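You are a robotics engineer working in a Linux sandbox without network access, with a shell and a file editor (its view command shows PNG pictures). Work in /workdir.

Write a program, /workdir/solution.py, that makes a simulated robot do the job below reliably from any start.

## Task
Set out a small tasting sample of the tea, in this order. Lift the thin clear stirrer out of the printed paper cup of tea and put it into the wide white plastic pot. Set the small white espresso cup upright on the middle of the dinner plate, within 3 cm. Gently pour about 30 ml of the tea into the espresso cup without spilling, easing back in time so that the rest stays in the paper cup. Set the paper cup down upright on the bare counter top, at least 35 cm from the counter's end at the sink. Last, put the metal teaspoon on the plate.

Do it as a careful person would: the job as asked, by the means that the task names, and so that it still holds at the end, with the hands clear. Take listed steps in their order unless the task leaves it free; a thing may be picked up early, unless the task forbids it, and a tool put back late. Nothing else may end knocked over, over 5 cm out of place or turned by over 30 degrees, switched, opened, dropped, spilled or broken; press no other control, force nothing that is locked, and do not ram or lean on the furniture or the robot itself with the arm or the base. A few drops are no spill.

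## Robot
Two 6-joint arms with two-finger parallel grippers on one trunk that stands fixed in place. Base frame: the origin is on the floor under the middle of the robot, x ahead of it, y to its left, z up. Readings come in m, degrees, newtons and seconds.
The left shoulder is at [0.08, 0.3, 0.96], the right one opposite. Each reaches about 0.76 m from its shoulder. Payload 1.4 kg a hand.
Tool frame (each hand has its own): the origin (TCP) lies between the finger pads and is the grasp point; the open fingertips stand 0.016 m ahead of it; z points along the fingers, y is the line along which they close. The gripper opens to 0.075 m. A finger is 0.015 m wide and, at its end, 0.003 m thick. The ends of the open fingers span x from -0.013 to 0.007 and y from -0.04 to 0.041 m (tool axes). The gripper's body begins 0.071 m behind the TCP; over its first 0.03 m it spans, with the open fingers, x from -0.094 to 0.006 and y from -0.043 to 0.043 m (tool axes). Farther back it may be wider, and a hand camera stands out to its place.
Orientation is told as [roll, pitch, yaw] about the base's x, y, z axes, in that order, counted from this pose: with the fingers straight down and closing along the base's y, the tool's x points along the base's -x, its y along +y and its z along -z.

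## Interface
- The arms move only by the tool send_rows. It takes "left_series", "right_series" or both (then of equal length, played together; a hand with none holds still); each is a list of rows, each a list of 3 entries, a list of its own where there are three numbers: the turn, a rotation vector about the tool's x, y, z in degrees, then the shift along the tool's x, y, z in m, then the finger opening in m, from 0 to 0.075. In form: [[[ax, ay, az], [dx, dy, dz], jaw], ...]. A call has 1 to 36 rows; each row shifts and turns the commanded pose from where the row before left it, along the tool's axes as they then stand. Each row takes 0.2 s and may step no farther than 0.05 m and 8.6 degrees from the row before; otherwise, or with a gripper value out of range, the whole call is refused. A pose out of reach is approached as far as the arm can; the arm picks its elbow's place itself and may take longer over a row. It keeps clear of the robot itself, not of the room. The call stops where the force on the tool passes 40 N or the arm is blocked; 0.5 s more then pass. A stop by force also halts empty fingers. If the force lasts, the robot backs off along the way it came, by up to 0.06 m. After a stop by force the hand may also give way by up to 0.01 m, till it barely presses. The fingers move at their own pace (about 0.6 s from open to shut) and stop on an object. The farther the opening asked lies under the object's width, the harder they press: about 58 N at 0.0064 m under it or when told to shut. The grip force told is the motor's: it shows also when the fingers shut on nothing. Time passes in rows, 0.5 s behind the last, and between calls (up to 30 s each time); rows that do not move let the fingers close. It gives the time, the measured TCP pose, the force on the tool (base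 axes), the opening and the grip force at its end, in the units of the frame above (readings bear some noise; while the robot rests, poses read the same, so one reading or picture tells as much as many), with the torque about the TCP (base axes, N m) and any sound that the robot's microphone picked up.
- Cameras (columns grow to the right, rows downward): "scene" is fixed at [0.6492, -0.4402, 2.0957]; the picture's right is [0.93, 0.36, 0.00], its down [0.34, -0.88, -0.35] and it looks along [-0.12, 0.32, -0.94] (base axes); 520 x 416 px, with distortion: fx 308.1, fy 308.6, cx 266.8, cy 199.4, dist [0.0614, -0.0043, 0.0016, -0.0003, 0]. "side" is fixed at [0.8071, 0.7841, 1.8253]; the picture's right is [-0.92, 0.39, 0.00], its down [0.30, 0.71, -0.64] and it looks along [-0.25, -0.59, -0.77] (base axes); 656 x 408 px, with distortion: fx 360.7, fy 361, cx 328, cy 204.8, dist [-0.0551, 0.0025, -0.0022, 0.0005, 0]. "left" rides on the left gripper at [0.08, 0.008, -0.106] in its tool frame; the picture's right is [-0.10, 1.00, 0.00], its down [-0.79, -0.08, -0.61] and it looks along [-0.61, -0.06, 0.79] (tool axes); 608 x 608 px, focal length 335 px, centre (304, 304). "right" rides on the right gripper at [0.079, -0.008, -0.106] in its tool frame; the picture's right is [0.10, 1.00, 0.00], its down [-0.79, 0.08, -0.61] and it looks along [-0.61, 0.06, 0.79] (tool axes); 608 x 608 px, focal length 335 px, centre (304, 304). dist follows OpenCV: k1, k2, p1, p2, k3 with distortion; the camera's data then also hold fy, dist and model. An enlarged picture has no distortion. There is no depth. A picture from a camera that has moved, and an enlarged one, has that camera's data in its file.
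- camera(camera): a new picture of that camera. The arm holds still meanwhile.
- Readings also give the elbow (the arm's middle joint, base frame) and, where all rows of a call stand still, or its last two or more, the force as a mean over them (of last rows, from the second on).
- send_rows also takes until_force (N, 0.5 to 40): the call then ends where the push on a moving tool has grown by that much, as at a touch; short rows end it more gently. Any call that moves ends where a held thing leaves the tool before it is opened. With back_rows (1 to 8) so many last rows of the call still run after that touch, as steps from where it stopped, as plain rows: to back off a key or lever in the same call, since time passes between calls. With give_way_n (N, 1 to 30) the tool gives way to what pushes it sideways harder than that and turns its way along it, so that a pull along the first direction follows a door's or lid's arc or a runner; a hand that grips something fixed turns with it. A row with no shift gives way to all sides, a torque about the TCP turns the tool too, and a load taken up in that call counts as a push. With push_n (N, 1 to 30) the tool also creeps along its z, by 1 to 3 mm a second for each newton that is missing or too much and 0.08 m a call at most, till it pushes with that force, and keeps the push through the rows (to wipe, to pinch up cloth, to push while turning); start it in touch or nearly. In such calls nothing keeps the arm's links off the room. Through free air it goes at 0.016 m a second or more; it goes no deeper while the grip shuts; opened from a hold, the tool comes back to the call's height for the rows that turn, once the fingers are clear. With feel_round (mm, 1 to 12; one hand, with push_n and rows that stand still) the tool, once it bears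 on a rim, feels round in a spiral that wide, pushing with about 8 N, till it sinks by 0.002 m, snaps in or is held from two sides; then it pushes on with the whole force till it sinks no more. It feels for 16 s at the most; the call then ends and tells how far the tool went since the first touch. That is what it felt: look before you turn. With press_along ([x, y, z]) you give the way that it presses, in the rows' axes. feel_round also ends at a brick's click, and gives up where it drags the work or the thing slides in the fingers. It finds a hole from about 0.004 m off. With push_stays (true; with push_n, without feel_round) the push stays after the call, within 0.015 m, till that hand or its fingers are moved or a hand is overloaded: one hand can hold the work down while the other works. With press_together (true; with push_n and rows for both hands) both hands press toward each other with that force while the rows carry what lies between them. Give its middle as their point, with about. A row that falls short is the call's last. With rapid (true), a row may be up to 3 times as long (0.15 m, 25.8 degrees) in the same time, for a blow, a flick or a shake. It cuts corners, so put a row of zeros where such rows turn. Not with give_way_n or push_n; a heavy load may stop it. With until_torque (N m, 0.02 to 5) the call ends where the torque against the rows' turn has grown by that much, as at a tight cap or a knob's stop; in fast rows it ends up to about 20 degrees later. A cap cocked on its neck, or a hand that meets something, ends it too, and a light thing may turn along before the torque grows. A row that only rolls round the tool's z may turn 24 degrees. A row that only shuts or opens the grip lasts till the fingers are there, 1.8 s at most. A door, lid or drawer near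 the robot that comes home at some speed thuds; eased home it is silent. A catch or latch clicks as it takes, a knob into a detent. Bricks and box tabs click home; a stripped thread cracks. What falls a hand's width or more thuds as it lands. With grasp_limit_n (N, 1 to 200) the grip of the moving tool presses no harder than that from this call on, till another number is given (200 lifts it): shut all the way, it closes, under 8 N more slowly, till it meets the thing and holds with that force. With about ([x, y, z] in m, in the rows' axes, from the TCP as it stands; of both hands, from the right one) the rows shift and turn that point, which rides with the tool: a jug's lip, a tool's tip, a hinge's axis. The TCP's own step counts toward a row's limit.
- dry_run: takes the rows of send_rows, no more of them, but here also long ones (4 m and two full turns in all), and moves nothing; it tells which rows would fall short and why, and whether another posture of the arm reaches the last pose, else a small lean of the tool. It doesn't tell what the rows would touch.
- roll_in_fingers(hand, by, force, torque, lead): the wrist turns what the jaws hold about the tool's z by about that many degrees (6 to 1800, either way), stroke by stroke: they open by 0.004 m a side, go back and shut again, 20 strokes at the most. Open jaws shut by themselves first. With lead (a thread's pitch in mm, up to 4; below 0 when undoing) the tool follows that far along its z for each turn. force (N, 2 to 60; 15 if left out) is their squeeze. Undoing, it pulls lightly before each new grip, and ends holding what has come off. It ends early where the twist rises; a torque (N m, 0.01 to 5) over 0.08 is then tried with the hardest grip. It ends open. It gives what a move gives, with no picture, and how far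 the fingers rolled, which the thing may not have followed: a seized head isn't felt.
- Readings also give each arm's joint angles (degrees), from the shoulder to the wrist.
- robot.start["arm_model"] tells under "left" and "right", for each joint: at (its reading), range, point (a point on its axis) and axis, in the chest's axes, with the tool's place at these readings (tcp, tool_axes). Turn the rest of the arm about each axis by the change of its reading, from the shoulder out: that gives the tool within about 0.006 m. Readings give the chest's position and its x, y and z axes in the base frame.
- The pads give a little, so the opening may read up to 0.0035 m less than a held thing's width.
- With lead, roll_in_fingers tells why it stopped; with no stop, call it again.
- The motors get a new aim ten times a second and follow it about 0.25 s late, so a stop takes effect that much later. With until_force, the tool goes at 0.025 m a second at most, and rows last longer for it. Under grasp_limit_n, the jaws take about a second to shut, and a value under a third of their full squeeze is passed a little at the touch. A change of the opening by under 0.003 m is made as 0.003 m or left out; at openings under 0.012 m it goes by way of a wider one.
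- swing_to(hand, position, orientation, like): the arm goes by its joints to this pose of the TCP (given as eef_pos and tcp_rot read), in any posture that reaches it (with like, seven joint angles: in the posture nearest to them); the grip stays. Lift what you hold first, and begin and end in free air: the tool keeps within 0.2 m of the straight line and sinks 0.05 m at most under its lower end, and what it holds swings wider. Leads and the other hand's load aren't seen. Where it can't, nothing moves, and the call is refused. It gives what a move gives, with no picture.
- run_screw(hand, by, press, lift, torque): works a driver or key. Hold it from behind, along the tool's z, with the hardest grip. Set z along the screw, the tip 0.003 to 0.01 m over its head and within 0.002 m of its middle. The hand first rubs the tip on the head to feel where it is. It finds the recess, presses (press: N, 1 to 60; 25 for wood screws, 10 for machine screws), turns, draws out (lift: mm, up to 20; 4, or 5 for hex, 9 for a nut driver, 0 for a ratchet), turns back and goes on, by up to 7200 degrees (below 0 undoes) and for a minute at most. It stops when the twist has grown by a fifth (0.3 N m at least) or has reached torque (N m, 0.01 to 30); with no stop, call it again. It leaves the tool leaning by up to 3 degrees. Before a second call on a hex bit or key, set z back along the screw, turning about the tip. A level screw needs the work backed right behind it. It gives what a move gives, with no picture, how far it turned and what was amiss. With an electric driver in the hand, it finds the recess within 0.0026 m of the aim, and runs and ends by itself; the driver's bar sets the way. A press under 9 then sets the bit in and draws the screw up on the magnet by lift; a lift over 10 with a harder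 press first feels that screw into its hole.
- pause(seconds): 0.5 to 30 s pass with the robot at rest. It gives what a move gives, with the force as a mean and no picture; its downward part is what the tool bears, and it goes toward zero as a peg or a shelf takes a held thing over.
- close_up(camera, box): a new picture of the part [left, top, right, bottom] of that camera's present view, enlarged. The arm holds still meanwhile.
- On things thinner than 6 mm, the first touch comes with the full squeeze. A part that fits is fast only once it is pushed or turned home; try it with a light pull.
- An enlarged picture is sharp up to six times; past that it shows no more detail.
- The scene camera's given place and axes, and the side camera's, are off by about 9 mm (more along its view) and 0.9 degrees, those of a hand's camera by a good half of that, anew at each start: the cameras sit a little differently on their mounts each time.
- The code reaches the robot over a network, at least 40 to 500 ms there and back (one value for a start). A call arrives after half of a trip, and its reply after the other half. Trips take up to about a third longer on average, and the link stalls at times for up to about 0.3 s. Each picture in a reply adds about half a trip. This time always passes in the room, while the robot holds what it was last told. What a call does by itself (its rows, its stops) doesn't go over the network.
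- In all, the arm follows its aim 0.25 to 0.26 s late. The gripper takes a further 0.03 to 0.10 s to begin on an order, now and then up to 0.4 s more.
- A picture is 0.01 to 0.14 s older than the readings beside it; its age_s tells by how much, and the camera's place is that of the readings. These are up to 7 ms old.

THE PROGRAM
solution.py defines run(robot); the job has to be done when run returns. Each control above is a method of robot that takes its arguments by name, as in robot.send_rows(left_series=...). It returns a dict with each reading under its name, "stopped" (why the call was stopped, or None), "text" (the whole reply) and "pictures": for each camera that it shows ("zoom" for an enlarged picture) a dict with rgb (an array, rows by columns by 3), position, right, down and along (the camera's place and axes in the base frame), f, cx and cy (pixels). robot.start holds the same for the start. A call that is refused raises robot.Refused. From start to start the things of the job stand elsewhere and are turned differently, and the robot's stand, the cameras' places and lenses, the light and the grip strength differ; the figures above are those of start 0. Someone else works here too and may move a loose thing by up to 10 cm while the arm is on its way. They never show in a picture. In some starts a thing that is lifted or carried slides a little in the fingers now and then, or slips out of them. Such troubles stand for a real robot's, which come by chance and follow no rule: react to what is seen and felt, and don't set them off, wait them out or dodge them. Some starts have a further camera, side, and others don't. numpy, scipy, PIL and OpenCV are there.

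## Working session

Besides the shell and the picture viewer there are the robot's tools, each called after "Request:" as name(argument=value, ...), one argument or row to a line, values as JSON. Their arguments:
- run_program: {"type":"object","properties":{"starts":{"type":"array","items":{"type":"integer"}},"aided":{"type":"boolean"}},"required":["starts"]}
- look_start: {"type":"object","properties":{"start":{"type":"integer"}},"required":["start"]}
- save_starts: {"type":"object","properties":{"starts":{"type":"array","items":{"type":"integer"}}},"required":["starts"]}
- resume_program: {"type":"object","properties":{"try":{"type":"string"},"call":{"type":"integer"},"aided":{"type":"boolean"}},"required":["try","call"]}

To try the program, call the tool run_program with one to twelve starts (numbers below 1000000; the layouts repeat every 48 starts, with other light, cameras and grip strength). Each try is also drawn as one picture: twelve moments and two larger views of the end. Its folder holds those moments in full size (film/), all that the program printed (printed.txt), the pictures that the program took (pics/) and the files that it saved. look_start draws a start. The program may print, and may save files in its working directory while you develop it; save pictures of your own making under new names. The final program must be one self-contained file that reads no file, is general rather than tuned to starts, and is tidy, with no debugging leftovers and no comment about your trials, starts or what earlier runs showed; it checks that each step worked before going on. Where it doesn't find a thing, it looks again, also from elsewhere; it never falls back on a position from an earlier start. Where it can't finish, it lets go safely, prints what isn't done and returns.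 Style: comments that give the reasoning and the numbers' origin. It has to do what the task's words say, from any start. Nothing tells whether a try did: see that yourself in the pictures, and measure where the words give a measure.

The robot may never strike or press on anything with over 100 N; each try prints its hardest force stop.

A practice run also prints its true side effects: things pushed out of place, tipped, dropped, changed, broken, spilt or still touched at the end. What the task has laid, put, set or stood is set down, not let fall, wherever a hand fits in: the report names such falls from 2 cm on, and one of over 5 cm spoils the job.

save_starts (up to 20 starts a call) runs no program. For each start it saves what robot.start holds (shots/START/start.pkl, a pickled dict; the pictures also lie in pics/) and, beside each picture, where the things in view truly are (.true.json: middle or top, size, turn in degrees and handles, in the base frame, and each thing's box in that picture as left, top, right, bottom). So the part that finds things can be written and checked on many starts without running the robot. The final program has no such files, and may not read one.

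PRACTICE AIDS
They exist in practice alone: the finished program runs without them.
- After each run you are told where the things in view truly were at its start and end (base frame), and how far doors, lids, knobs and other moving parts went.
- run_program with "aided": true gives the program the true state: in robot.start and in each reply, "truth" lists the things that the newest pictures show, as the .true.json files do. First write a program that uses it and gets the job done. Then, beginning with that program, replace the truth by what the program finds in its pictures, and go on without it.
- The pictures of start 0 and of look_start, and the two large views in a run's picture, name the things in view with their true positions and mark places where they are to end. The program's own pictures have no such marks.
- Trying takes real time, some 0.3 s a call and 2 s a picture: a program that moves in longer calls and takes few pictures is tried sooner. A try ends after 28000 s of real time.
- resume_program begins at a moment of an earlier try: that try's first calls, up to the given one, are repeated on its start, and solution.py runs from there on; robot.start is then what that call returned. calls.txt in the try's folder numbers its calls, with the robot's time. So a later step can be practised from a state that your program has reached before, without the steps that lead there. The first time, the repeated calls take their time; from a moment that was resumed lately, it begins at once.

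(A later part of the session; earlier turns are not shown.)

Request:
run_program(
  starts=[9,1,0,7,12,20,23,41],
)

```text
start 9: the program ran to its end; ended at 251 s after 153 calls; force stops 0; side effects: none; picture: runs/009_start9/film.png
truly, at the start (base frame, m): drink stirrer middle [0.559, -0.455, 0.907], turned -92.0 degrees; deli pot middle [0.735, -0.478, 0.881], turned 175.0 degrees; espresso cup middle [0.403, -0.206, 0.878], turned -171.0 degrees; dinner plate middle [0.63, -0.185, 0.862], turned -67.0 degrees; paper cup middle [0.55, -0.448, 0.894], turned -90.0 degrees; cooled counter top top [0.71, 0.6, 0.85], turned -90.0 degrees; teaspoon middle [0.55, -0.566, 0.857], turned -118.0 degrees; ham pack middle [0.43, 0.2, 0.855], turned -90.0 degrees; cooled counter defrost button middle [0.322, -0.491, 0.678], slid to -0.0 (shut 0.0, open 0.004); mince portion middle [0.66, 0.32, 0.889], turned 56.0 degrees; cooled counter standby button middle [0.322, -0.491, 0.663], slid to -0.0 (shut 0.0, open 0.004); mince portion middle [0.66, 0.42, 0.889], turned 67.0 degrees; prep board middle [0.71, 0.42, 0.859], turned -88.0 degrees; mince portion middle [0.66, 0.52, 0.889], turned -174.0 degrees; mince portion middle [0.76, 0.42, 0.889], turned -101.0 degrees; mince portion middle [0.76, 0.52, 0.889], turned 175.0 degrees
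truly, at the end (base frame, m): drink stirrer middle [0.724, -0.488, 0.891], turned -39.0 degrees; deli pot middle [0.735, -0.479, 0.881], turned 174.0 degrees; espresso cup middle [0.621, -0.188, 0.883], turned -174.0 degrees; dinner plate middle [0.63, -0.185, 0.862], turned -68.0 degrees; paper cup middle [0.499, -0.018, 0.894], turned -44.0 degrees; cooled counter top top [0.71, 0.6, 0.85], turned -90.0 degrees; teaspoon middle [0.613, -0.146, 0.868], turned -4.0 degrees
truly, parts that move: cooled counter defrost button slides from 0 (shut) to 4 (open) mm: -0 at the start, -0 to -0 on the way, -0 at the end; cooled counter standby button slides from 0 (shut) to 4 (open) mm: -0 at the start, -0 to -0 on the way, -0 at the end; burger press ram slides from 0 (shut) to 97 (open) mm: -0 at the start, -0 to -0 on the way, -0 at the end; burger press lever turns from 0 (shut) to 92 (open) degrees: -0 at the start, -0 to -0 on the way, -0 at the end
All done; the sample reads 31 ml.

start 1: the program ran to its end; ended at 247 s after 146 calls; force stops 0; side effects: none; picture: runs/009_start1/film.png
truly, at the start (base frame, m): drink stirrer middle [0.559, -0.505, 0.907], turned -92.0 degrees; deli pot middle [0.702, -0.611, 0.881], turned 152.0 degrees; espresso cup middle [0.454, -0.311, 0.878], turned -116.0 degrees; dinner plate middle [0.678, -0.253, 0.862], turned -90.0 degrees; paper cup middle [0.55, -0.498, 0.894], turned -90.0 degrees; cooled counter top top [0.71, 0.55, 0.85], turned -90.0 degrees; teaspoon middle [0.391, -0.509, 0.857], turned 152.0 degrees; ham pack middle [0.43, 0.15, 0.855], turned -90.0 degrees; cooled counter defrost button middle [0.322, -0.541, 0.678], slid to -0.0 (shut 0.0, open 0.004); cooled counter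 standby button middle [0.322, -0.541, 0.663], slid to -0.0 (shut 0.0, open 0.004); mince portion middle [0.66, 0.27, 0.889], turned 56.0 degrees; mince portion middle [0.66, 0.37, 0.889], turned 67.0 degrees; mince portion middle [0.66, 0.47, 0.889], turned -174.0 degrees; prep board middle [0.71, 0.37, 0.859], turned -88.0 degrees; mince portion middle [0.76, 0.37, 0.889], turned -101.0 degrees; mince portion middle [0.76, 0.47, 0.889], turned 175.0 degrees
truly, at the end (base frame, m): deli pot middle [0.702, -0.611, 0.881], turned 152.0 degrees; espresso cup middle [0.669, -0.257, 0.883], turned -154.0 degrees; dinner plate middle [0.678, -0.253, 0.862], turned -90.0 degrees; paper cup middle [0.542, -0.086, 0.894], turned -42.0 degrees; cooled counter top top [0.71, 0.55, 0.85], turned -90.0 degrees; teaspoon middle [0.657, -0.191, 0.874], turned -165.0 degrees
truly, parts that move: cooled counter defrost button slides from 0 (shut) to 4 (open) mm: -0 at the start, -0 to -0 on the way, -0 at the end; cooled counter standby button slides from 0 (shut) to 4 (open) mm: -0 at the start, -0 to -0 on the way, -0 at the end; burger press ram slides from 0 (shut) to 97 (open) mm: -0 at the start, -0 to -0 on the way, -0 at the end; burger press lever turns from 0 (shut) to 92 (open) degrees: -0 at the start, -0 to -0 on the way, -0 at the end
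All done; the sample reads 43 ml.

start 0: the program ran to its end; ended at 267 s after 152 calls; force stops 0; side effects: none; picture: runs/009_start0/film.png
truly, at the start (base frame, m): deli pot middle [0.686, -0.525, 0.881], turned 169.0 degrees; espresso cup middle [0.432, -0.27, 0.878], turned 137.0 degrees; dinner plate middle [0.72, -0.246, 0.862], turned -102.0 degrees; paper cup middle [0.55, -0.498, 0.894], turned -90.0 degrees; cooled counter top top [0.71, 0.55, 0.85], turned -90.0 degrees; teaspoon middle [0.363, -0.652, 0.857], turned -30.0 degrees; ham pack middle [0.43, 0.15, 0.855], turned -90.0 degrees; cooled counter defrost button middle [0.322, -0.541, 0.678], slid to -0.0 (shut 0.0, open 0.004); mince portion middle [0.66, 0.27, 0.889], turned 56.0 degrees; cooled counter standby button middle [0.322, -0.541, 0.663], slid to -0.0 (shut 0.0, open 0.004); mince portion middle [0.66, 0.37, 0.889], turned 67.0 degrees; mince portion middle [0.66, 0.47, 0.889], turned -174.0 degrees; prep board middle [0.71, 0.37, 0.859], turned -88.0 degrees; mince portion middle [0.76, 0.37, 0.889], turned -101.0 degrees; mince portion middle [0.76, 0.47, 0.889], turned 175.0 degrees
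truly, at the end (base frame, m): drink stirrer middle [0.686, -0.538, 0.891], turned -3.0 degrees; deli pot middle [0.686, -0.525, 0.881], turned 169.0 degrees; espresso cup middle [0.71, -0.246, 0.883], turned 174.0 degrees; dinner plate middle [0.72, -0.246, 0.862], turned -102.0 degrees; paper cup middle [0.592, -0.071, 0.894], turned -49.0 degrees; cooled counter top top [0.71, 0.55, 0.85], turned -90.0 degrees; teaspoon middle [0.679, -0.195, 0.869], turned 15.0 degrees
truly, parts that move: cooled counter defrost button slides from 0 (shut) to 4 (open) mm: -0 at the start, -0 to -0 on the way, -0 at the end; cooled counter standby button slides from 0 (shut) to 4 (open) mm: -0 at the start, -0 to -0 on the way, -0 at the end; burger press ram slides from 0 (shut) to 97 (open) mm: -0 at the start, -0 to -0 on the way, -0 at the end; burger press lever turns from 0 (shut) to 92 (open) degrees: -0 at the start, -0 to -0 on the way, -0 at the end
All done; the sample reads 37 ml.

start 7: the program ran to its end; ended at 302 s after 210 calls; force stops 0; side effects: none; picture: runs/009_start7/film.png
truly, at the start (base frame, m): drink stirrer middle [0.559, -0.405, 0.907], turned -92.0 degrees; deli pot middle [0.637, -0.561, 0.881], turned 175.0 degrees; espresso cup middle [0.429, -0.218, 0.878], turned -169.0 degrees; dinner plate middle [0.637, -0.156, 0.862], turned 0.0 degrees; paper cup middle [0.55, -0.398, 0.894], turned -90.0 degrees; teaspoon middle [0.368, -0.428, 0.857], turned 7.0 degrees; ham pack middle [0.43, 0.25, 0.855], turned -90.0 degrees; mince portion middle [0.66, 0.37, 0.889], turned 56.0 degrees; cooled counter defrost button middle [0.322, -0.441, 0.678], slid to -0.0 (shut 0.0, open 0.004); cooled counter standby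 button middle [0.322, -0.441, 0.663], slid to -0.0 (shut 0.0, open 0.004); mince portion middle [0.66, 0.47, 0.889], turned 67.0 degrees; prep board middle [0.71, 0.47, 0.859], turned -88.0 degrees; mince portion middle [0.66, 0.57, 0.889], turned -174.0 degrees; mince portion middle [0.76, 0.47, 0.889], turned -101.0 degrees; deep steel pan middle [0.592, -0.818, 0.94], turned -1.0 degrees
truly, at the end (base frame, m): drink stirrer middle [0.649, -0.554, 0.891], turned -42.0 degrees; deli pot middle [0.637, -0.561, 0.881], turned 175.0 degrees; espresso cup middle [0.626, -0.161, 0.883], turned -156.0 degrees; dinner plate middle [0.637, -0.156, 0.862], turned 0.0 degrees; paper cup middle [0.5, -0.006, 0.894], turned -51.0 degrees; teaspoon middle [0.609, -0.093, 0.874], turned 27.0 degrees
truly, parts that move: cooled counter defrost button slides from 0 (shut) to 4 (open) mm: -0 at the start, -0 to -0 on the way, -0 at the end; cooled counter standby button slides from 0 (shut) to 4 (open) mm: -0 at the start, -0 to -0 on the way, -0 at the end; burger press ram slides from 0 (shut) to 97 (open) mm: -0 at the start, -0 to -0 on the way, -0 at the end; burger press lever turns from 0 (shut) to 92 (open) degrees: -0 at the start, -0 to -0 on the way, -0 at the end; condenser panel turns from 0 (shut) to 95 (open) degrees: 0 at the start, 0 to 0 on the way, 0 at the end
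While trying to set the espresso cup on the plate: the espresso cup is no longer where it was.
While trying to put the teaspoon on the plate: the teaspoon is no longer where it was.
While trying to put the teaspoon on the plate: the teaspoon is no longer where it was.
While trying to put the teaspoon on the plate: the teaspoon is no longer where it was.
While trying to put the teaspoon on the plate: the teaspoon is no longer where it was.
Giving up: five attempts to put the teaspoon on the plate have failed.
Not done: put the teaspoon on the plate.

start 12: the program ran to its end; ended at 243 s after 169 calls; force stops 0; side effects: none; picture: runs/009_start12/film.png
truly, at the start (base frame, m): drink stirrer middle [0.559, -0.405, 0.907], turned -92.0 degrees; deli pot middle [0.711, -0.426, 0.881], turned -29.0 degrees; espresso cup middle [0.426, -0.224, 0.878], turned -60.0 degrees; dinner plate middle [0.652, -0.159, 0.862], turned 93.0 degrees; paper cup middle [0.55, -0.398, 0.894], turned -90.0 degrees; cooled counter top top [0.71, 0.65, 0.85], turned -90.0 degrees; teaspoon middle [0.376, -0.497, 0.857], turned -75.0 degrees; ham pack middle [0.43, 0.25, 0.855], turned -90.0 degrees; mince portion middle [0.66, 0.37, 0.889], turned 56.0 degrees; cooled counter defrost button middle [0.322, -0.441, 0.678], slid to -0.0 (shut 0.0, open 0.004); cooled counter standby button middle [0.322, -0.441, 0.663], slid to -0.0 (shut 0.0, open 0.004); mince portion middle [0.66, 0.47, 0.889], turned 67.0 degrees; prep board middle [0.71, 0.47, 0.859], turned -88.0 degrees; mince portion middle [0.66, 0.57, 0.889], turned -174.0 degrees; mince portion middle [0.76, 0.47, 0.889], turned -101.0 degrees; deep steel pan middle [0.592, -0.818, 0.94], turned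 -1.0 degrees
truly, at the end (base frame, m): drink stirrer middle [0.707, -0.439, 0.89], turned 159.0 degrees; deli pot middle [0.712, -0.426, 0.881], turned -30.0 degrees; espresso cup middle [0.657, -0.164, 0.883], turned -24.0 degrees; dinner plate middle [0.652, -0.159, 0.862], turned 93.0 degrees; paper cup middle [0.491, -0.009, 0.894], turned -42.0 degrees; cooled counter top top [0.71, 0.65, 0.85], turned -90.0 degrees; teaspoon middle [0.647, -0.09, 0.871], turned 33.0 degrees
truly, parts that move: cooled counter defrost button slides from 0 (shut) to 4 (open) mm: -0 at the start, -0 to -0 on the way, -0 at the end; cooled counter standby button slides from 0 (shut) to 4 (open) mm: -0 at the start, -0 to -0 on the way, -0 at the end; burger press ram slides from 0 (shut) to 97 (open) mm: -0 at the start, -0 to -0 on the way, -0 at the end; burger press lever turns from 0 (shut) to 92 (open) degrees: -0 at the start, -0 to -0 on the way, -0 at the end
While trying to put the teaspoon on the plate: the teaspoon has slipped out of the fingers.
All done; the sample reads 36 ml.

start 20: the program ran to its end; ended at 261 s after 163 calls; force stops 0; side effects: none; picture: runs/009_start20/film.png
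truly, at the start (base frame, m): drink stirrer middle [0.559, -0.405, 0.907], turned -92.0 degrees; deli pot middle [0.717, -0.422, 0.881], turned -104.0 degrees; espresso cup middle [0.429, -0.103, 0.878], turned 67.0 degrees; dinner plate middle [0.707, -0.165, 0.862], turned -163.0 degrees; paper cup middle [0.55, -0.398, 0.894], turned -90.0 degrees; cooled counter top top [0.71, 0.65, 0.85], turned -90.0 degrees; teaspoon middle [0.369, -0.454, 0.857], turned -3.0 degrees; ham pack middle [0.43, 0.25, 0.855], turned -90.0 degrees; cooled counter defrost button middle [0.322, -0.441, 0.678], slid to -0.0 (shut 0.0, open 0.004); mince portion middle [0.66, 0.37, 0.889], turned 56.0 degrees; cooled counter standby button middle [0.322, -0.441, 0.663], slid to -0.0 (shut 0.0, open 0.004); mince portion middle [0.66, 0.47, 0.889], turned 67.0 degrees; prep board middle [0.71, 0.47, 0.859], turned -88.0 degrees; mince portion middle [0.66, 0.57, 0.889], turned -174.0 degrees; mince portion middle [0.76, 0.47, 0.889], turned -101.0 degrees; deep steel pan middle [0.592, -0.818, 0.94], turned -1.0 degrees
truly, at the end (base frame, m): drink stirrer middle [0.714, -0.435, 0.89], turned 167.0 degrees; deli pot middle [0.717, -0.422, 0.881], turned -105.0 degrees; espresso cup middle [0.714, -0.161, 0.883], turned 29.0 degrees; dinner plate middle [0.707, -0.165, 0.862], turned -163.0 degrees; paper cup middle [0.536, 0.008, 0.894], turned -41.0 degrees; cooled counter top top [0.71, 0.65, 0.85], turned -90.0 degrees; teaspoon middle [0.678, -0.227, 0.873], turned -16.0 degrees
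truly, parts that move: cooled counter defrost button slides from 0 (shut) to 4 (open) mm: -0 at the start, -0 to -0 on the way, -0 at the end; cooled counter standby button slides from 0 (shut) to 4 (open) mm: -0 at the start, -0 to -0 on the way, -0 at the end; burger press ram slides from 0 (shut) to 97 (open) mm: -0 at the start, -0 to -0 on the way, -0 at the end; burger press lever turns from 0 (shut) to 92 (open) degrees: -0 at the start, -0 to -0 on the way, -0 at the end; condenser panel turns from 0 (shut) to 95 (open) degrees: 0 at the start, 0 to 0 on the way, 0 at the end
While trying to set the espresso cup on the plate: the espresso cup is no longer where it was.
All done; the sample reads 27 ml.

start 23: the program ran to its end; ended at 225 s after 147 calls; force stops 0; side effects: none; picture: runs/009_start23/film.png
truly, at the start (base frame, m): deli pot middle [0.667, -0.469, 0.881], turned -126.0 degrees; espresso cup middle [0.395, -0.194, 0.878], turned -69.0 degrees; dinner plate middle [0.739, -0.148, 0.862], turned -75.0 degrees; paper cup middle [0.55, -0.398, 0.894], turned -90.0 degrees; cooled counter top top [0.71, 0.65, 0.85], turned -90.0 degrees; teaspoon middle [0.379, -0.563, 0.857], turned -8.0 degrees; ham pack middle [0.43, 0.25, 0.855], turned -90.0 degrees; cooled counter defrost button middle [0.322, -0.441, 0.678], slid to -0.0 (shut 0.0, open 0.004); mince portion middle [0.66, 0.37, 0.889], turned 56.0 degrees; cooled counter standby button middle [0.322, -0.441, 0.663], slid to -0.0 (shut 0.0, open 0.004); mince portion middle [0.66, 0.47, 0.889], turned 67.0 degrees; prep board middle [0.71, 0.47, 0.859], turned -88.0 degrees; mince portion middle [0.66, 0.57, 0.889], turned -174.0 degrees; mince portion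 middle [0.76, 0.47, 0.889], turned -101.0 degrees; deep steel pan middle [0.592, -0.818, 0.94], turned -1.0 degrees
truly, at the end (base frame, m): drink stirrer middle [0.664, -0.482, 0.891], turned -4.0 degrees; deli pot middle [0.667, -0.47, 0.881], turned -125.0 degrees; espresso cup middle [0.745, -0.147, 0.883], turned -39.0 degrees; dinner plate middle [0.739, -0.148, 0.862], turned -75.0 degrees; paper cup middle [0.587, -0.002, 0.894], turned -53.0 degrees; cooled counter top top [0.71, 0.65, 0.85], turned -90.0 degrees; teaspoon middle [0.721, -0.201, 0.868], turned -2.0 degrees
truly, parts that move: cooled counter defrost button slides from 0 (shut) to 4 (open) mm: -0 at the start, -0 to -0 on the way, -0 at the end; cooled counter standby button slides from 0 (shut) to 4 (open) mm: -0 at the start, -0 to -0 on the way, -0 at the end; burger press ram slides from 0 (shut) to 97 (open) mm: -0 at the start, -0 to -0 on the way, -0 at the end; burger press lever turns from 0 (shut) to 92 (open) degrees: -0 at the start, -0 to -0 on the way, -0 at the end
All done; the sample reads 41 ml.

start 41: the program ran to its end; ended at 206 s after 153 calls; force stops 0; side effects: none; picture: runs/009_start41/film.png
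truly, at the start (base frame, m): drink stirrer middle [0.559, -0.505, 0.907], turned -92.0 degrees; deli pot middle [0.659, -0.545, 0.881], turned -72.0 degrees; espresso cup middle [0.473, -0.336, 0.878], turned -159.0 degrees; dinner plate middle [0.771, -0.26, 0.862], turned 104.0 degrees; paper cup middle [0.55, -0.498, 0.894], turned -90.0 degrees; cooled counter top top [0.71, 0.55, 0.85], turned -90.0 degrees; teaspoon middle [0.459, -0.591, 0.857], turned 92.0 degrees; ham pack middle [0.43, 0.15, 0.855], turned -90.0 degrees; cooled counter defrost button middle [0.322, -0.541, 0.678], slid to -0.0 (shut 0.0, open 0.004); cooled counter standby button middle [0.322, -0.541, 0.663], slid to -0.0 (shut 0.0, open 0.004); mince portion middle [0.66, 0.27, 0.889], turned 56.0 degrees; mince portion middle [0.66, 0.37, 0.889], turned 67.0 degrees; mince portion middle [0.66, 0.47, 0.889], turned -174.0 degrees; prep board middle [0.71, 0.37, 0.859], turned -88.0 degrees; mince portion middle [0.76, 0.37, 0.889], turned -101.0 degrees; mince portion middle [0.76, 0.47, 0.889], turned 175.0 degrees
truly, at the end (base frame, m): drink stirrer middle [0.663, -0.532, 0.89], turned -10.0 degrees; deli pot middle [0.659, -0.545, 0.881], turned -73.0 degrees; espresso cup middle [0.763, -0.261, 0.883], turned -173.0 degrees; dinner plate middle [0.771, -0.26, 0.862], turned 104.0 degrees; paper cup middle [0.601, -0.077, 0.894], turned -41.0 degrees; cooled counter top top [0.71, 0.55, 0.85], turned -90.0 degrees; teaspoon middle [0.459, -0.591, 0.857], turned 92.0 degrees
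truly, parts that move: cooled counter defrost button slides from 0 (shut) to 4 (open) mm: -0 at the start, -0 to -0 on the way, -0 at the end; cooled counter standby button slides from 0 (shut) to 4 (open) mm: -0 at the start, -0 to -0 on the way, -0 at the end; burger press ram slides from 0 (shut) to 97 (open) mm: -0 at the start, -0 to -0 on the way, -0 at the end; burger press lever turns from 0 (shut) to 92 (open) degrees: -0 at the start, -0 to -0 on the way, -0 at the end
While trying to put the teaspoon on the plate: neither arm can reach the teaspoon and take it on.
While trying to put the teaspoon on the plate: neither arm can reach the teaspoon and take it on.
While trying to put the teaspoon on the plate: neither arm can reach the teaspoon and take it on.
While trying to put the teaspoon on the plate: neither arm can reach the teaspoon and take it on.
While trying to put the teaspoon on the plate: neither arm can reach the teaspoon and take it on.
Giving up: five attempts to put the teaspoon on the plate have failed.
Not done: put the teaspoon on the plate.
```

```bash
cd /workdir; for s in 1 23 0 9 20; do echo == $s; awk '/^  pour/{p=1} p{print} /map/{if(p)exit}' runs/009_start$s/trace.txt | grep -v "examine\|sight" | sed 's/ F \[[^]]*\]//; s/paper cup//' | cut -c1-110; grep "map" runs/009_start$s/trace.txt | cut -d' ' -f4-7 | tr '\n' ';'; echo; done; for s in 7 12 41; do grep "map" runs/009_start$s/trace.txt | cut -d' ' -f4-7 | uniq| tr '\n' ';'; grep "^  tilt" runs/009_start$s/trace.txt | tail -1; done
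```

```text
== 1
  pour [69.18 57.84 65.98 82.5  60.    0.56]
86 t=139.4 r 13 [ 0.6353 -0.3457  0.9411] [6.9, -59.1, 13.9] w 0.0574 13.5 
  87 grip  0.73 [-0.4 -0.2 -0. ] [-0.1 -0.7  0.1]
88 t=145.1 r 21 [ 0.6404 -0.3065  0.9427] [-43.8, -22.7, 51.5] w 0.0574 13.1 
  89 grip  0.72 [ 0.2 -0.6 -0.1] [ 0.1  0.  -0.1]
90 t=147.1 r 3 [ 0.6434 -0.3037  0.9416] [-44.2, -22.4, 51.7] w 0.0574 13.6 
91 t=151.7 r 19 [ 0.6468 -0.3037  0.9488] [-49.8, -16.5, 54.0] w 0.0574 12.9 
  92 grip  0.77 [ 0.  -0.5 -0.2] [ 0.1  0.4 -0.2]
  tilt [58.84 59.   64.81]
93 t=156.0 r 14 [ 0.6431 -0.3018  0.9458] [-51.5, -10.8, 54.2] w 0.0574 13.0 
  94 grip  0.7 [-0.3 -0.2  0. ] [-0.1 -0.3  0.1]
  tilt [64.48 64.56 44.15]
95 t=158.7 r 6 [ 0.6446 -0.3     0.9478] [-52.7, -9.6, 53.9] w 0.0574 13.3 
  96 grip  0.72 [0.6 0.4 0.6] [-0.1 -0.2 -0. ]
  tilt [65.98 66.11 38.76]
98 t=165.4 r 12 [ 0.6421 -0.304   0.9329] [-42.6, -24.3, 51.2] w 0.0574 12.4 
99 t=169.4 r 16 [ 0.6364 -0.3408  0.9354] [6.0, -57.9, 15.3] w 0.0574 12.8 
100 t=172.0 r 8 [ 0.619  -0.4392  0.9461] [6.2, -57.3, 5.3] w 0.0574 12.4 
  map tea 38.8 sample 42.9 handle -156.0 front/end 0.290 -0.697 real 617
tea 71.4 sample 0.0;tea 69.6 sample 0.0;tea 69.2 sample 0.0;tea 38.8 sample 42.9;tea 28.9 sample 42.5;tea 29.6 sample 42.9;
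== 23
  pour [72.73 56.88 64.97 97.5  75.    1.67]
88 t=127.5 r 14 [ 0.7206 -0.2586  0.9413] [6.4, -60.5, 13.2] w 0.0576 14.1 
  89 grip  0.75 [ 0.5  0.2 -0.5] [ 0.   0.  -0.1]
90 t=132.8 r 20 [ 0.7178 -0.2204  0.939 ] [-55.9, -31.4, 63.0] w 0.0576 14.4 
  91 grip  0.7 [ 0.5 -0.2  0.1] [ 0.1 -0.3 -0.1]
92 t=134.6 r 3 [ 0.7208 -0.2177  0.9419] [-56.7, -31.3, 63.1] w 0.0576 14.5 
93 t=139.1 r 19 [ 0.7209 -0.218   0.9431] [-61.1, -24.1, 65.0] w 0.0576 14.4 
  94 grip  0.72 [ 0.3 -0.8 -0.4] [-0.1  0.1  0.2]
  tilt [57.88 57.87 69.08]
95 t=143.0 r 14 [ 0.7206 -0.217   0.9434] [-64.7, -19.5, 66.5] w 0.0576 13.8 
  96 grip  0.75 [-0.1 -0.1  0.7] [ 0.  0. -0.]
  tilt [63.47 63.38 48.4 ]
97 t=145.4 r 6 [ 0.7208 -0.2159  0.9378] [-65.5, -17.8, 66.6] w 0.0576 14.0 
  98 grip  0.71 [-0.3  0.1 -0.7] [0.  0.1 0. ]
  tilt [64.97 64.87 43.07]
100 t=151.7 r 12 [ 0.7194 -0.2194  0.9333] [-55.0, -32.4, 62.2] w 0.0576 13.5 
101 t=155.6 r 16 [ 0.7212 -0.2526  0.9337] [4.0, -59.5, 16.7] w 0.0576 13.6 
102 t=159.1 r 13 [ 0.6545 -0.3611  0.9433] [4.4, -59.4, 6.7] w 0.0576 13.8 
  map tea 43.1 sample 39.4 handle -38.0 front/end 0.280 -0.620 real 602
tea 73.2 sample 0.0;tea 72.7 sample 0.0;tea 72.7 sample 0.0;tea 43.1 sample 39.4;tea 43.1 sample 40.9;tea 43.1 sample 40.9;
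== 0
  pour [66.12 58.65 66.89 90.   65.    0.82]
88 t=149.9 r 14 [ 0.7256 -0.3354  0.9425] [2.3, -60.0, 22.2] w 0.0572 11.7 
  89 grip  0.78 [-2.2  1.6 -1. ] [-0.8 -1.   1.1]
90 t=156.7 r 22 [ 0.7258 -0.3015  0.9355] [-49.1, -21.7, 60.9] w 0.0572 10.9 
  91 grip  0.78 [-0.9 -0.5 -0.2] [-0.3  0.2  0.6]
92 t=159.0 r 3 [ 0.7261 -0.3019  0.9312] [-50.8, -20.6, 61.8] w 0.0572 10.2 
93 t=160.5 r 3 [ 0.726  -0.3025  0.9332] [-51.3, -20.4, 61.6] w 0.0572 11.2 
94 t=165.0 r 18 [ 0.7289 -0.3005  0.9448] [-55.8, -14.8, 63.7] w 0.0572 10.8 
  95 grip  0.79 [ 0.1 -0.5 -0.3] [ 0.  -0.1  0.1]
  tilt [59.65 59.51 62.88]
96 t=169.8 r 15 [ 0.7266 -0.2998  0.9524] [-58.4, -9.1, 63.8] w 0.0572 10.5 
  97 grip  0.77 [-0.1  0.2  0. ] [-0.  0.  0.]
  tilt [65.39 65.93 39.36]
98 t=172.5 r 5 [ 0.7278 -0.299   0.9528] [-59.2, -9.0, 63.8] w 0.0572 10.8 
  99 grip  0.74 [ 0.  -0.2 -0.4] [ 0.  -0.1 -0. ]
  tilt [66.89 66.48 37.48]
100 t=175.2 r 5 [ 0.7276 -0.2982  0.9503] [-59.1, -8.2, 63.9] w 0.0572 10.5 
  101 grip  0.76 [-0.1 -0.2  0.3] [0. 0. 0.]
  tilt [66.89 67.33 34.62]
103 t=182.2 r 12 [ 0.7281 -0.302   0.9296] [-49.5, -23.9, 61.1] w 0.0571 9.9 
104 t=186.3 r 16 [ 0.7262 -0.3319  0.9394] [-2.7, -60.4, 27.0] w 0.0572 10.6 
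105 t=189.1 r 9 [ 0.6135 -0.4241  0.9381] [-0.7, -59.0, 15.1] w 0.0572 10.7 
  map tea 34.6 sample 37.1 handle 174.0 front/end 0.328 -0.697 real 708
tea 69.2 sample 0.0;tea 66.1 sample 0.0;tea 66.1 sample 0.0;tea 34.6 sample 37.1;tea 35.1 sample 37.9;tea 36.6 sample 37.5;
== 9
  pour [70.06 57.6  65.73 75.   55.    0.52]
87 t=135.0 r 12 [ 0.6008 -0.2998  0.9431] [2.4, -58.3, 18.0] w 0.0574 12.3 
  88 grip  0.73 [-0.5 -0.1  0.1] [ 0.1  0.  -0.1]
89 t=140.4 r 20 [ 0.6114 -0.263   0.9407] [-39.6, -19.6, 48.2] w 0.0574 12.5 
  90 grip  0.76 [-1.3 -0.5  0.5] [-0.  -0.5  0.1]
91 t=142.4 r 3 [ 0.6143 -0.2595  0.9383] [-40.6, -18.8, 49.0] w 0.0574 12.6 
92 t=143.9 r 3 [ 0.6119 -0.2611  0.9366] [-40.4, -18.4, 48.9] w 0.0574 12.8 
93 t=148.3 r 18 [ 0.6143 -0.26    0.9561] [-45.6, -13.4, 50.4] w 0.0574 12.6 
  94 grip  0.73 [-0.2 -0.5  0. ] [-0.  -0.1  0.1]
  tilt [58.6  57.8  69.34]
95 t=153.2 r 17 [ 0.6127 -0.2608  0.9471] [-46.7, -7.1, 50.7] w 0.0574 12.9 
  96 grip  0.67 [0.2 0.2 0.1] [-0.1 -0.1  0.1]
  tilt [64.23 63.9  46.52]
97 t=156.9 r 6 [ 0.6151 -0.256   0.9495] [-48.1, -5.6, 51.0] w 0.0574 12.7 
  98 grip  0.71 [ 0.2 -0.   0.2] [ 0.  0. -0.]
  tilt [65.73 65.94 39.32]
100 t=163.7 r 12 [ 0.6115 -0.261   0.9318] [-39.3, -20.9, 49.1] w 0.0574 12.3 
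101 t=167.7 r 16 [ 0.6014 -0.2964  0.9323] [1.1, -58.9, 19.8] w 0.0574 12.5 
102 t=170.2 r 8 [ 0.5924 -0.39    0.9441] [0.9, -58.7, 10.0] w 0.0574 12.0 
  map tea 39.3 sample 30.7 handle -176.0 front/end 0.318 -0.670 real 618
tea 72.7 sample 0.0;tea 70.5 sample 0.0;tea 70.1 sample 0.0;tea 39.3 sample 30.7;tea 43.5 sample 31.1;tea 43.5 sample 31.1;
== 20
  pour [ 71.84  57.12  65.22 285.   -65.     0.92]
101 t=157.3 r 21 [ 0.657  -0.0893  0.9398] [4.4, -58.2, -13.9] w 0.0573 11.8 
  102 grip  0.72 [-0.3  0.6  0.5] [ 0.  -0.4  0. ]
103 t=163.1 r 21 [ 0.665  -0.12    0.9335] [48.5, -19.5, -44.4] w 0.0573 10.6 
  104 grip  0.8 [-1.2 -1.1 -0.4] [ 0.7  0.5 -1. ]
105 t=165.1 r 3 [ 0.6669 -0.1209  0.93  ] [50.2, -18.5, -46.1] w 0.0573 11.7 
106 t=166.6 r 3 [ 0.6673 -0.1212  0.9355] [50.5, -18.5, -46.4] w 0.0573 11.1 
107 t=171.0 r 18 [ 0.6689 -0.1202  0.9491] [54.9, -12.7, -47.9] w 0.0573 11.6 
  108 grip  0.78 [0.1 0.3 0.4] [-0.1 -0.3  0. ]
  tilt [58.12 57.62 70.  ]
109 t=175.6 r 16 [ 0.6698 -0.1228  0.9614] [58.2, -7.8, -48.1] w 0.0573 11.8 
  110 grip  0.76 [ 0.3  0.2 -0.2] [-0.  -0.1 -0.1]
  tilt [63.72 63.34 48.55]
111 t=178.8 r 9 [ 0.6677 -0.1222  0.9457] [57.7, -5.0, -47.4] w 0.0573 11.5 
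  112 grip  0.77 [ 0.  -0.1  0.2] [-0.1 -0.1  0. ]
  tilt [65.22 65.67 40.28]
114 t=185.3 r 12 [ 0.6668 -0.1222  0.9302] [47.5, -20.3, -45.3] w 0.0573 11.2 
115 t=189.3 r 16 [ 0.6579 -0.0878  0.9429] [7.4, -56.4, -17.6] w 0.0573 11.3 
116 t=191.8 r 8 [ 0.5409 -0.0265  0.9403] [5.3, -54.9, -5.7] w 0.0573 11.4 
  map tea 40.3 sample 26.3 handle 28.0 front/end 0.293 -0.607 real 736
tea 74.5 sample 0.0;tea 72.3 sample 0.0;tea 72.3 sample 0.0;tea 71.8 sample 0.0;tea 40.3 sample 26.3;tea 45.4 sample 26.3;tea 45.8 sample 26.7;
tea 75.0 sample 0.0;tea 72.3 sample 0.0;tea 42.8 sample 33.0;tea 59.7 sample 34.5;tea 58.9 sample 34.5;tea 59.7 sample 34.1;tea 59.7 sample 34.5;tea 59.3 sample 34.5;tea 59.7 sample 34.5;  tilt [65.09 64.93 42.85]
tea 71.4 sample 0.0;tea 69.6 sample 0.0;tea 39.9 sample 34.8;tea 41.2 sample 36.0;tea 40.8 sample 36.0;tea 40.8 sample 36.3;  tilt [65.86 65.78 39.89]
tea 70.5 sample 0.0;tea 68.7 sample 0.0;tea 69.2 sample 0.0;tea 38.5 sample 36.0;tea 38.9 sample 36.3;tea 40.8 sample 36.3;tea 38.5 sample 36.3;tea 40.4 sample 36.3;tea 39.3 sample 36.3;tea 40.0 sample 36.3;  tilt [65.98 66.19 38.47]
```

```bash
cd /workdir && ls && wc -l src/*.py && cat src/a_vision.py
```

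```text
build.py
bundle.py
dry.py
dryA.txt
dryB.txt
ed.py
fake.py
fmt.py
lg.py
old_vision.py
pics
runs
shots
solution.py
src
start0
t.py
t2.py
tools.py
   248 src/a_vision.py
   222 src/b_things.py
   355 src/c_arm.py
   208 src/d_survey.py
   239 src/e_plan.py
   385 src/f_job.py
    42 src/p2.py
    96 src/p3.py
    60 src/probe_base.py
     1 src/truthtab.py
    47 src/z_debug.py
  1903 total
import copy

import cv2
import numpy as np
from scipy.spatial.transform import Rotation

# ---------------------------------------------------------------------------- geometry
# Lengths are in metres, angles in degrees. A pose is a 4 x 4 matrix; most functions
# also take stacks of them, so that thousands of candidates are weighed at once.

UP = np.array([0.0, 0.0, 1.0])
COUNTER = 0.85                              # height of the counter top over the floor
FINGERS_DOWN = np.diag([-1.0, 1.0, -1.0])   # the tool's axes at roll = pitch = yaw = 0


class Trouble(Exception):
    """A step went wrong in a way that a fresh look and another attempt may mend."""


def unit(v):
    return v / np.linalg.norm(v, axis=-1, keepdims=True)


def turn(rotvec):
    """Rotation matrices from rotation vectors in radians."""
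    rotvec = np.asarray(rotvec, float)
    return Rotation.from_rotvec(rotvec.reshape(-1, 3)).as_matrix().reshape(rotvec.shape + (3,))


def rotvec_of(matrix):
    return Rotation.from_matrix(matrix.reshape(-1, 3, 3)).as_rotvec().reshape(matrix.shape[:-1])


def about(axis, degrees):
    """Rotation matrices about the x (0), y (1) or z (2) axis."""
    return turn(np.radians(degrees)[..., None] * np.eye(3)[axis])


def heading(degrees):
    a = np.radians(degrees)
    return np.stack([np.cos(a), np.sin(a), 0 * a], -1)


def bearing(v):
    return np.degrees(np.arctan2(v[..., 1], v[..., 0]))


def wrap(degrees):
    return (degrees + 180) % 360 - 180


def rigid(rotation=np.eye(3), place=np.zeros(3)):
    place = np.asarray(place, float)
    pose = np.zeros(np.broadcast_shapes(rotation.shape[:-2], place.shape[:-1]) + (4, 4))
    pose[..., :3, :3], pose[..., :3, 3], pose[..., 3, 3] = rotation, place, 1
    return pose


def shifted(pose, by):
    return rigid(pose[..., :3, :3], pose[..., :3, 3] + by)


def carry(pose, points):
    """Points (n x 3) of a pose's own frame in the frame that the pose is told in."""
    return points @ np.swapaxes(pose[..., :3, :3], -1, -2) + pose[..., None, :3, 3]


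def pointing(azimuth, pitch):
    """Tool axes with the fingers `pitch` under the horizontal and closing level."""
    return about(2, azimuth) @ about(1, np.asarray(pitch) - 90.0) @ FINGERS_DOWN


def tilt_of(pose):
    return np.degrees(np.arccos(np.clip(pose[..., 2, 2], -1, 1)))


def combinations(*choices):
    """Every combination of the choices, as one flat array for each."""
    return [g.ravel() for g in np.meshgrid(*[np.asarray(c, float) for c in choices], indexing="ij")]


# ---------------------------------------------------------------------------- pictures

class View:
    """A picture with its camera. `clear` is zero where the picture is not to be used."""

    def __init__(self, picture):
        self.rgb = picture["rgb"]
        self.size = np.array(self.rgb.shape[1::-1])
        self.eye = np.asarray(picture["position"], float)
        self.axes = np.array([picture["right"], picture["down"], picture["along"]], float)
        self.focal = np.array([picture["f"], picture.get("fy", picture["f"])], float)
        self.centre = np.array([picture["cx"], picture["cy"]], float) - 0.5   # to pixel indices
        self.dist = picture.get("dist")
        lab = cv2.cvtColor(self.rgb.astype(np.float32) / 255, cv2.COLOR_RGB2Lab)
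        self.lab = cv2.GaussianBlur(lab, (0, 0), 0.8)
        self.clear = np.ones(self.rgb.shape[:2], np.float32)

    def moved(self, pose):
        """The same picture with its camera told in another frame."""
        other = copy.copy(self)
        other.eye = pose[:3, :3] @ self.eye + pose[:3, 3]
        other.axes = self.axes @ pose[:3, :3].T
        return other

    def project(self, points):
        c = (points - self.eye) @ self.axes.T
        xy = np.clip(c[..., :2] / np.maximum(c[..., 2:], 1e-4), -3, 3)
        if self.dist is not None:
            k1, k2, p1, p2, k3 = self.dist
            x, y = xy[..., 0], xy[..., 1]
            r2 = np.minimum(x * x + y * y, 2)
            k = 1 + r2 * (k1 + r2 * (k2 + r2 * k3))
            xy = np.stack([x * k + 2 * p1 * x * y + p2 * (r2 + 2 * x * x),
                           y * k + 2 * p2 * x * y + p1 * (r2 + 2 * y * y)], -1)
        return xy * self.focal + self.centre

    def on_level(self, px, height):
        """Where the rays through these pixels of an undistorted picture meet a level plane."""
        rays = np.insert((px - self.centre) / self.focal, 2, 1, axis=-1) @ self.axes
        return self.eye + rays * (height - self.eye[2]) / rays[..., 2:]

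    def without(self, *hulls, rim=3):
        """The same picture with the convex hull of each point set, plus `rim` pixels, masked."""
        other = copy.copy(self)
        other.clear = self.clear.copy()
        for points in hulls:
            points = points[(points - self.eye) @ self.axes[2] > 0.01]
            if len(points) > 2:
                hull = cv2.convexHull(self.project(points).round().astype(np.int32))
                cv2.fillConvexPoly(other.clear, hull, 0)
                cv2.polylines(other.clear, [hull], True, 0, 2 * rim + 1)
        return other


def sample(image, px):
    """Bilinear values of the image at pixel places (... x n x 2); zero outside it."""
    rows = px.reshape(-1, px.shape[-2], 2).astype(np.float32)
    step = 30000   # cv2.remap takes under 32768 rows
    out = [cv2.remap(image, rows[k:k + step], None, cv2.INTER_LINEAR) for k in range(0, len(rows), step)]
    return np.concatenate(out).reshape(px.shape[:-1] + image.shape[2:])


# An outline is a pair of arrays: points, and the direction of the edge at each of them.

def join(outlines):
    return tuple(np.concatenate(part) for part in zip(*outlines))


def placed(outline, pose):
    return carry(pose, outline[0]), outline[1] @ np.swapaxes(pose[..., :3, :3], -1, -2)


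def circle(radius, height, count):
    radial = heading((np.arange(count) + 0.5) * 360 / count)
    return radius * radial + height * UP, np.cross(UP, radial)


def polyline(corners, counts):
    parts = []
    for a, b, n in zip(corners[:-1], corners[1:], counts):
        share = (np.arange(n)[:, None] + 0.5) / n
        parts.append((a + share * (b - a), unit(b - a) + 0 * share))
    return join(parts)


def band(line, half_width, eye):
    """The two edges of a thin rod along the outline `line`, as seen from `eye`."""
    points, along = line
    side = half_width * unit(np.cross(along, eye - points))
    return np.concatenate([points + side, points - side], -2), np.concatenate([along, along], -2)


def pixel_normals(view, outline):
    px = view.project(outline[0])
    along = unit(view.project(outline[0] + 1e-4 * outline[1]) - px + 1e-12)
    return px, along[..., ::-1] * [1, -1]


def doubled(v):
    """Directions as doubled angles, so that light-on-dark and dark-on-light edges agree."""
    return np.stack([v[..., 0] ** 2 - v[..., 1] ** 2, 2 * v[..., 0] * v[..., 1]], -1)


def edge_field(view, blur):
    """The edges' doubled directions. Their length saturates at about one Lab unit a pixel,
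    so a faint true edge counts like a loud one."""
    lab = cv2.GaussianBlur(view.lab, (0, 0), blur)
    slope = np.stack([cv2.Sobel(lab, -1, dx, 1 - dx, scale=blur / 8) for dx in (1, 0)], -1)
    return doubled(slope).sum(2) * (view.clear / ((slope ** 2).sum((2, 3)) + 1.0))[..., None]


def agreement(view, field, outline):
    """How well each point of the outline lies on an edge that runs its way (-1 to 1)."""
    px, normal = pixel_normals(view, outline)
    return (sample(field, px) * doubled(normal)).sum(-1)


def edge_match(view, outline, shifts, blur):
    """The mean agreement of the outline when moved by each of the (small) shifts."""
    field, across = edge_field(view, blur), doubled(pixel_normals(view, outline)[1])
    scores = [(sample(field, view.project(outline[0] + part[:, None])) * across).sum(-1).mean(-1)
              for part in np.array_split(shifts, len(shifts) // 4000 + 1)]
    return np.concatenate(scores)


def nearest_edges(view, px, normal, reach):
    """Offset and weight of the likeliest edge within `reach` pixels across each outline point."""
    grid = px[:, None] + np.arange(-reach - 2, reach + 3.0)[:, None] * normal[:, None]
    side = 1.5 * normal[:, None, ::-1] * [1, -1]
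    lab = sum(sample(view.lab, grid + k * side) for k in (-1, 0, 1)) / 3
    clear = np.minimum(sample(view.clear, grid + side), sample(view.clear, grid - side)) > 0.99
    step = np.linalg.norm(lab[:, 2:] - lab[:, :-2], axis=-1) / 2 * (clear[:, 2:] & clear[:, :-2])
    before, here, after = step[:, :-2], step[:, 1:-1], step[:, 2:]
    offsets = np.arange(-reach, reach + 1.0)
    worth = (here > before) * (here >= after) * (before > 0) * (after > 0) * here ** 2 / (here ** 2 + 1)
    best = np.argmax(worth * np.exp(-(offsets / reach) ** 2), axis=1)
    i = np.arange(len(px)), best
    fine = 0.5 * (before[i] - after[i]) / np.minimum(before[i] - 2 * here[i] + after[i], -1e-6)
    seen = clear[:, reach + 2]
    return offsets[best] + np.clip(fine, -0.5, 0.5), worth[i] * seen, seen


def fit(view, outline_at, start, spread, reaches=(6, 4, 3, 2, 2)):
    """Finds the x, expected within about `spread` of zero, that lays outline_at(x) on the edges.

    Returns x, how well each point found its edge (0 to 1) and which points were in sight.
    """
    x, spread = np.array(start, float), np.asarray(spread, float)
    for reach in reaches:
        px, normal = pixel_normals(view, outline_at(x))
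        offset, weight, seen = nearest_edges(view, px, normal, reach)
        slope = np.stack([((view.project(outline_at(x + d)[0]) - px) * normal).sum(1)
                          for d in 0.01 * np.diag(spread)], 1) / 0.01
        z = np.zeros(len(x))
        for _ in range(6):
            # Neighbouring points share their errors, so each counts as a quarter of a one-pixel reading.
            w = 0.25 * weight / (1 + ((offset - slope @ z) / (0.35 * reach)) ** 2) ** 2
            z = np.linalg.solve((slope.T * w) @ slope + np.eye(len(x)), (slope.T * w) @ offset - x / spread)
        x = x + z * spread
    return x, weight * (np.abs(offset - slope @ z) < 1.5), seen


def box_of_shifts(view, across, step, depth=0.0, depth_step=1.0):
    """Shifts on a grid in the camera's axes."""
    side = np.arange(-round(across / step), round(across / step) + 1) * step
    deep = np.arange(-round(depth / depth_step), round(depth / depth_step) + 1) * depth_step
    return np.stack(combinations(side, side, deep), 1) @ view.axes
```

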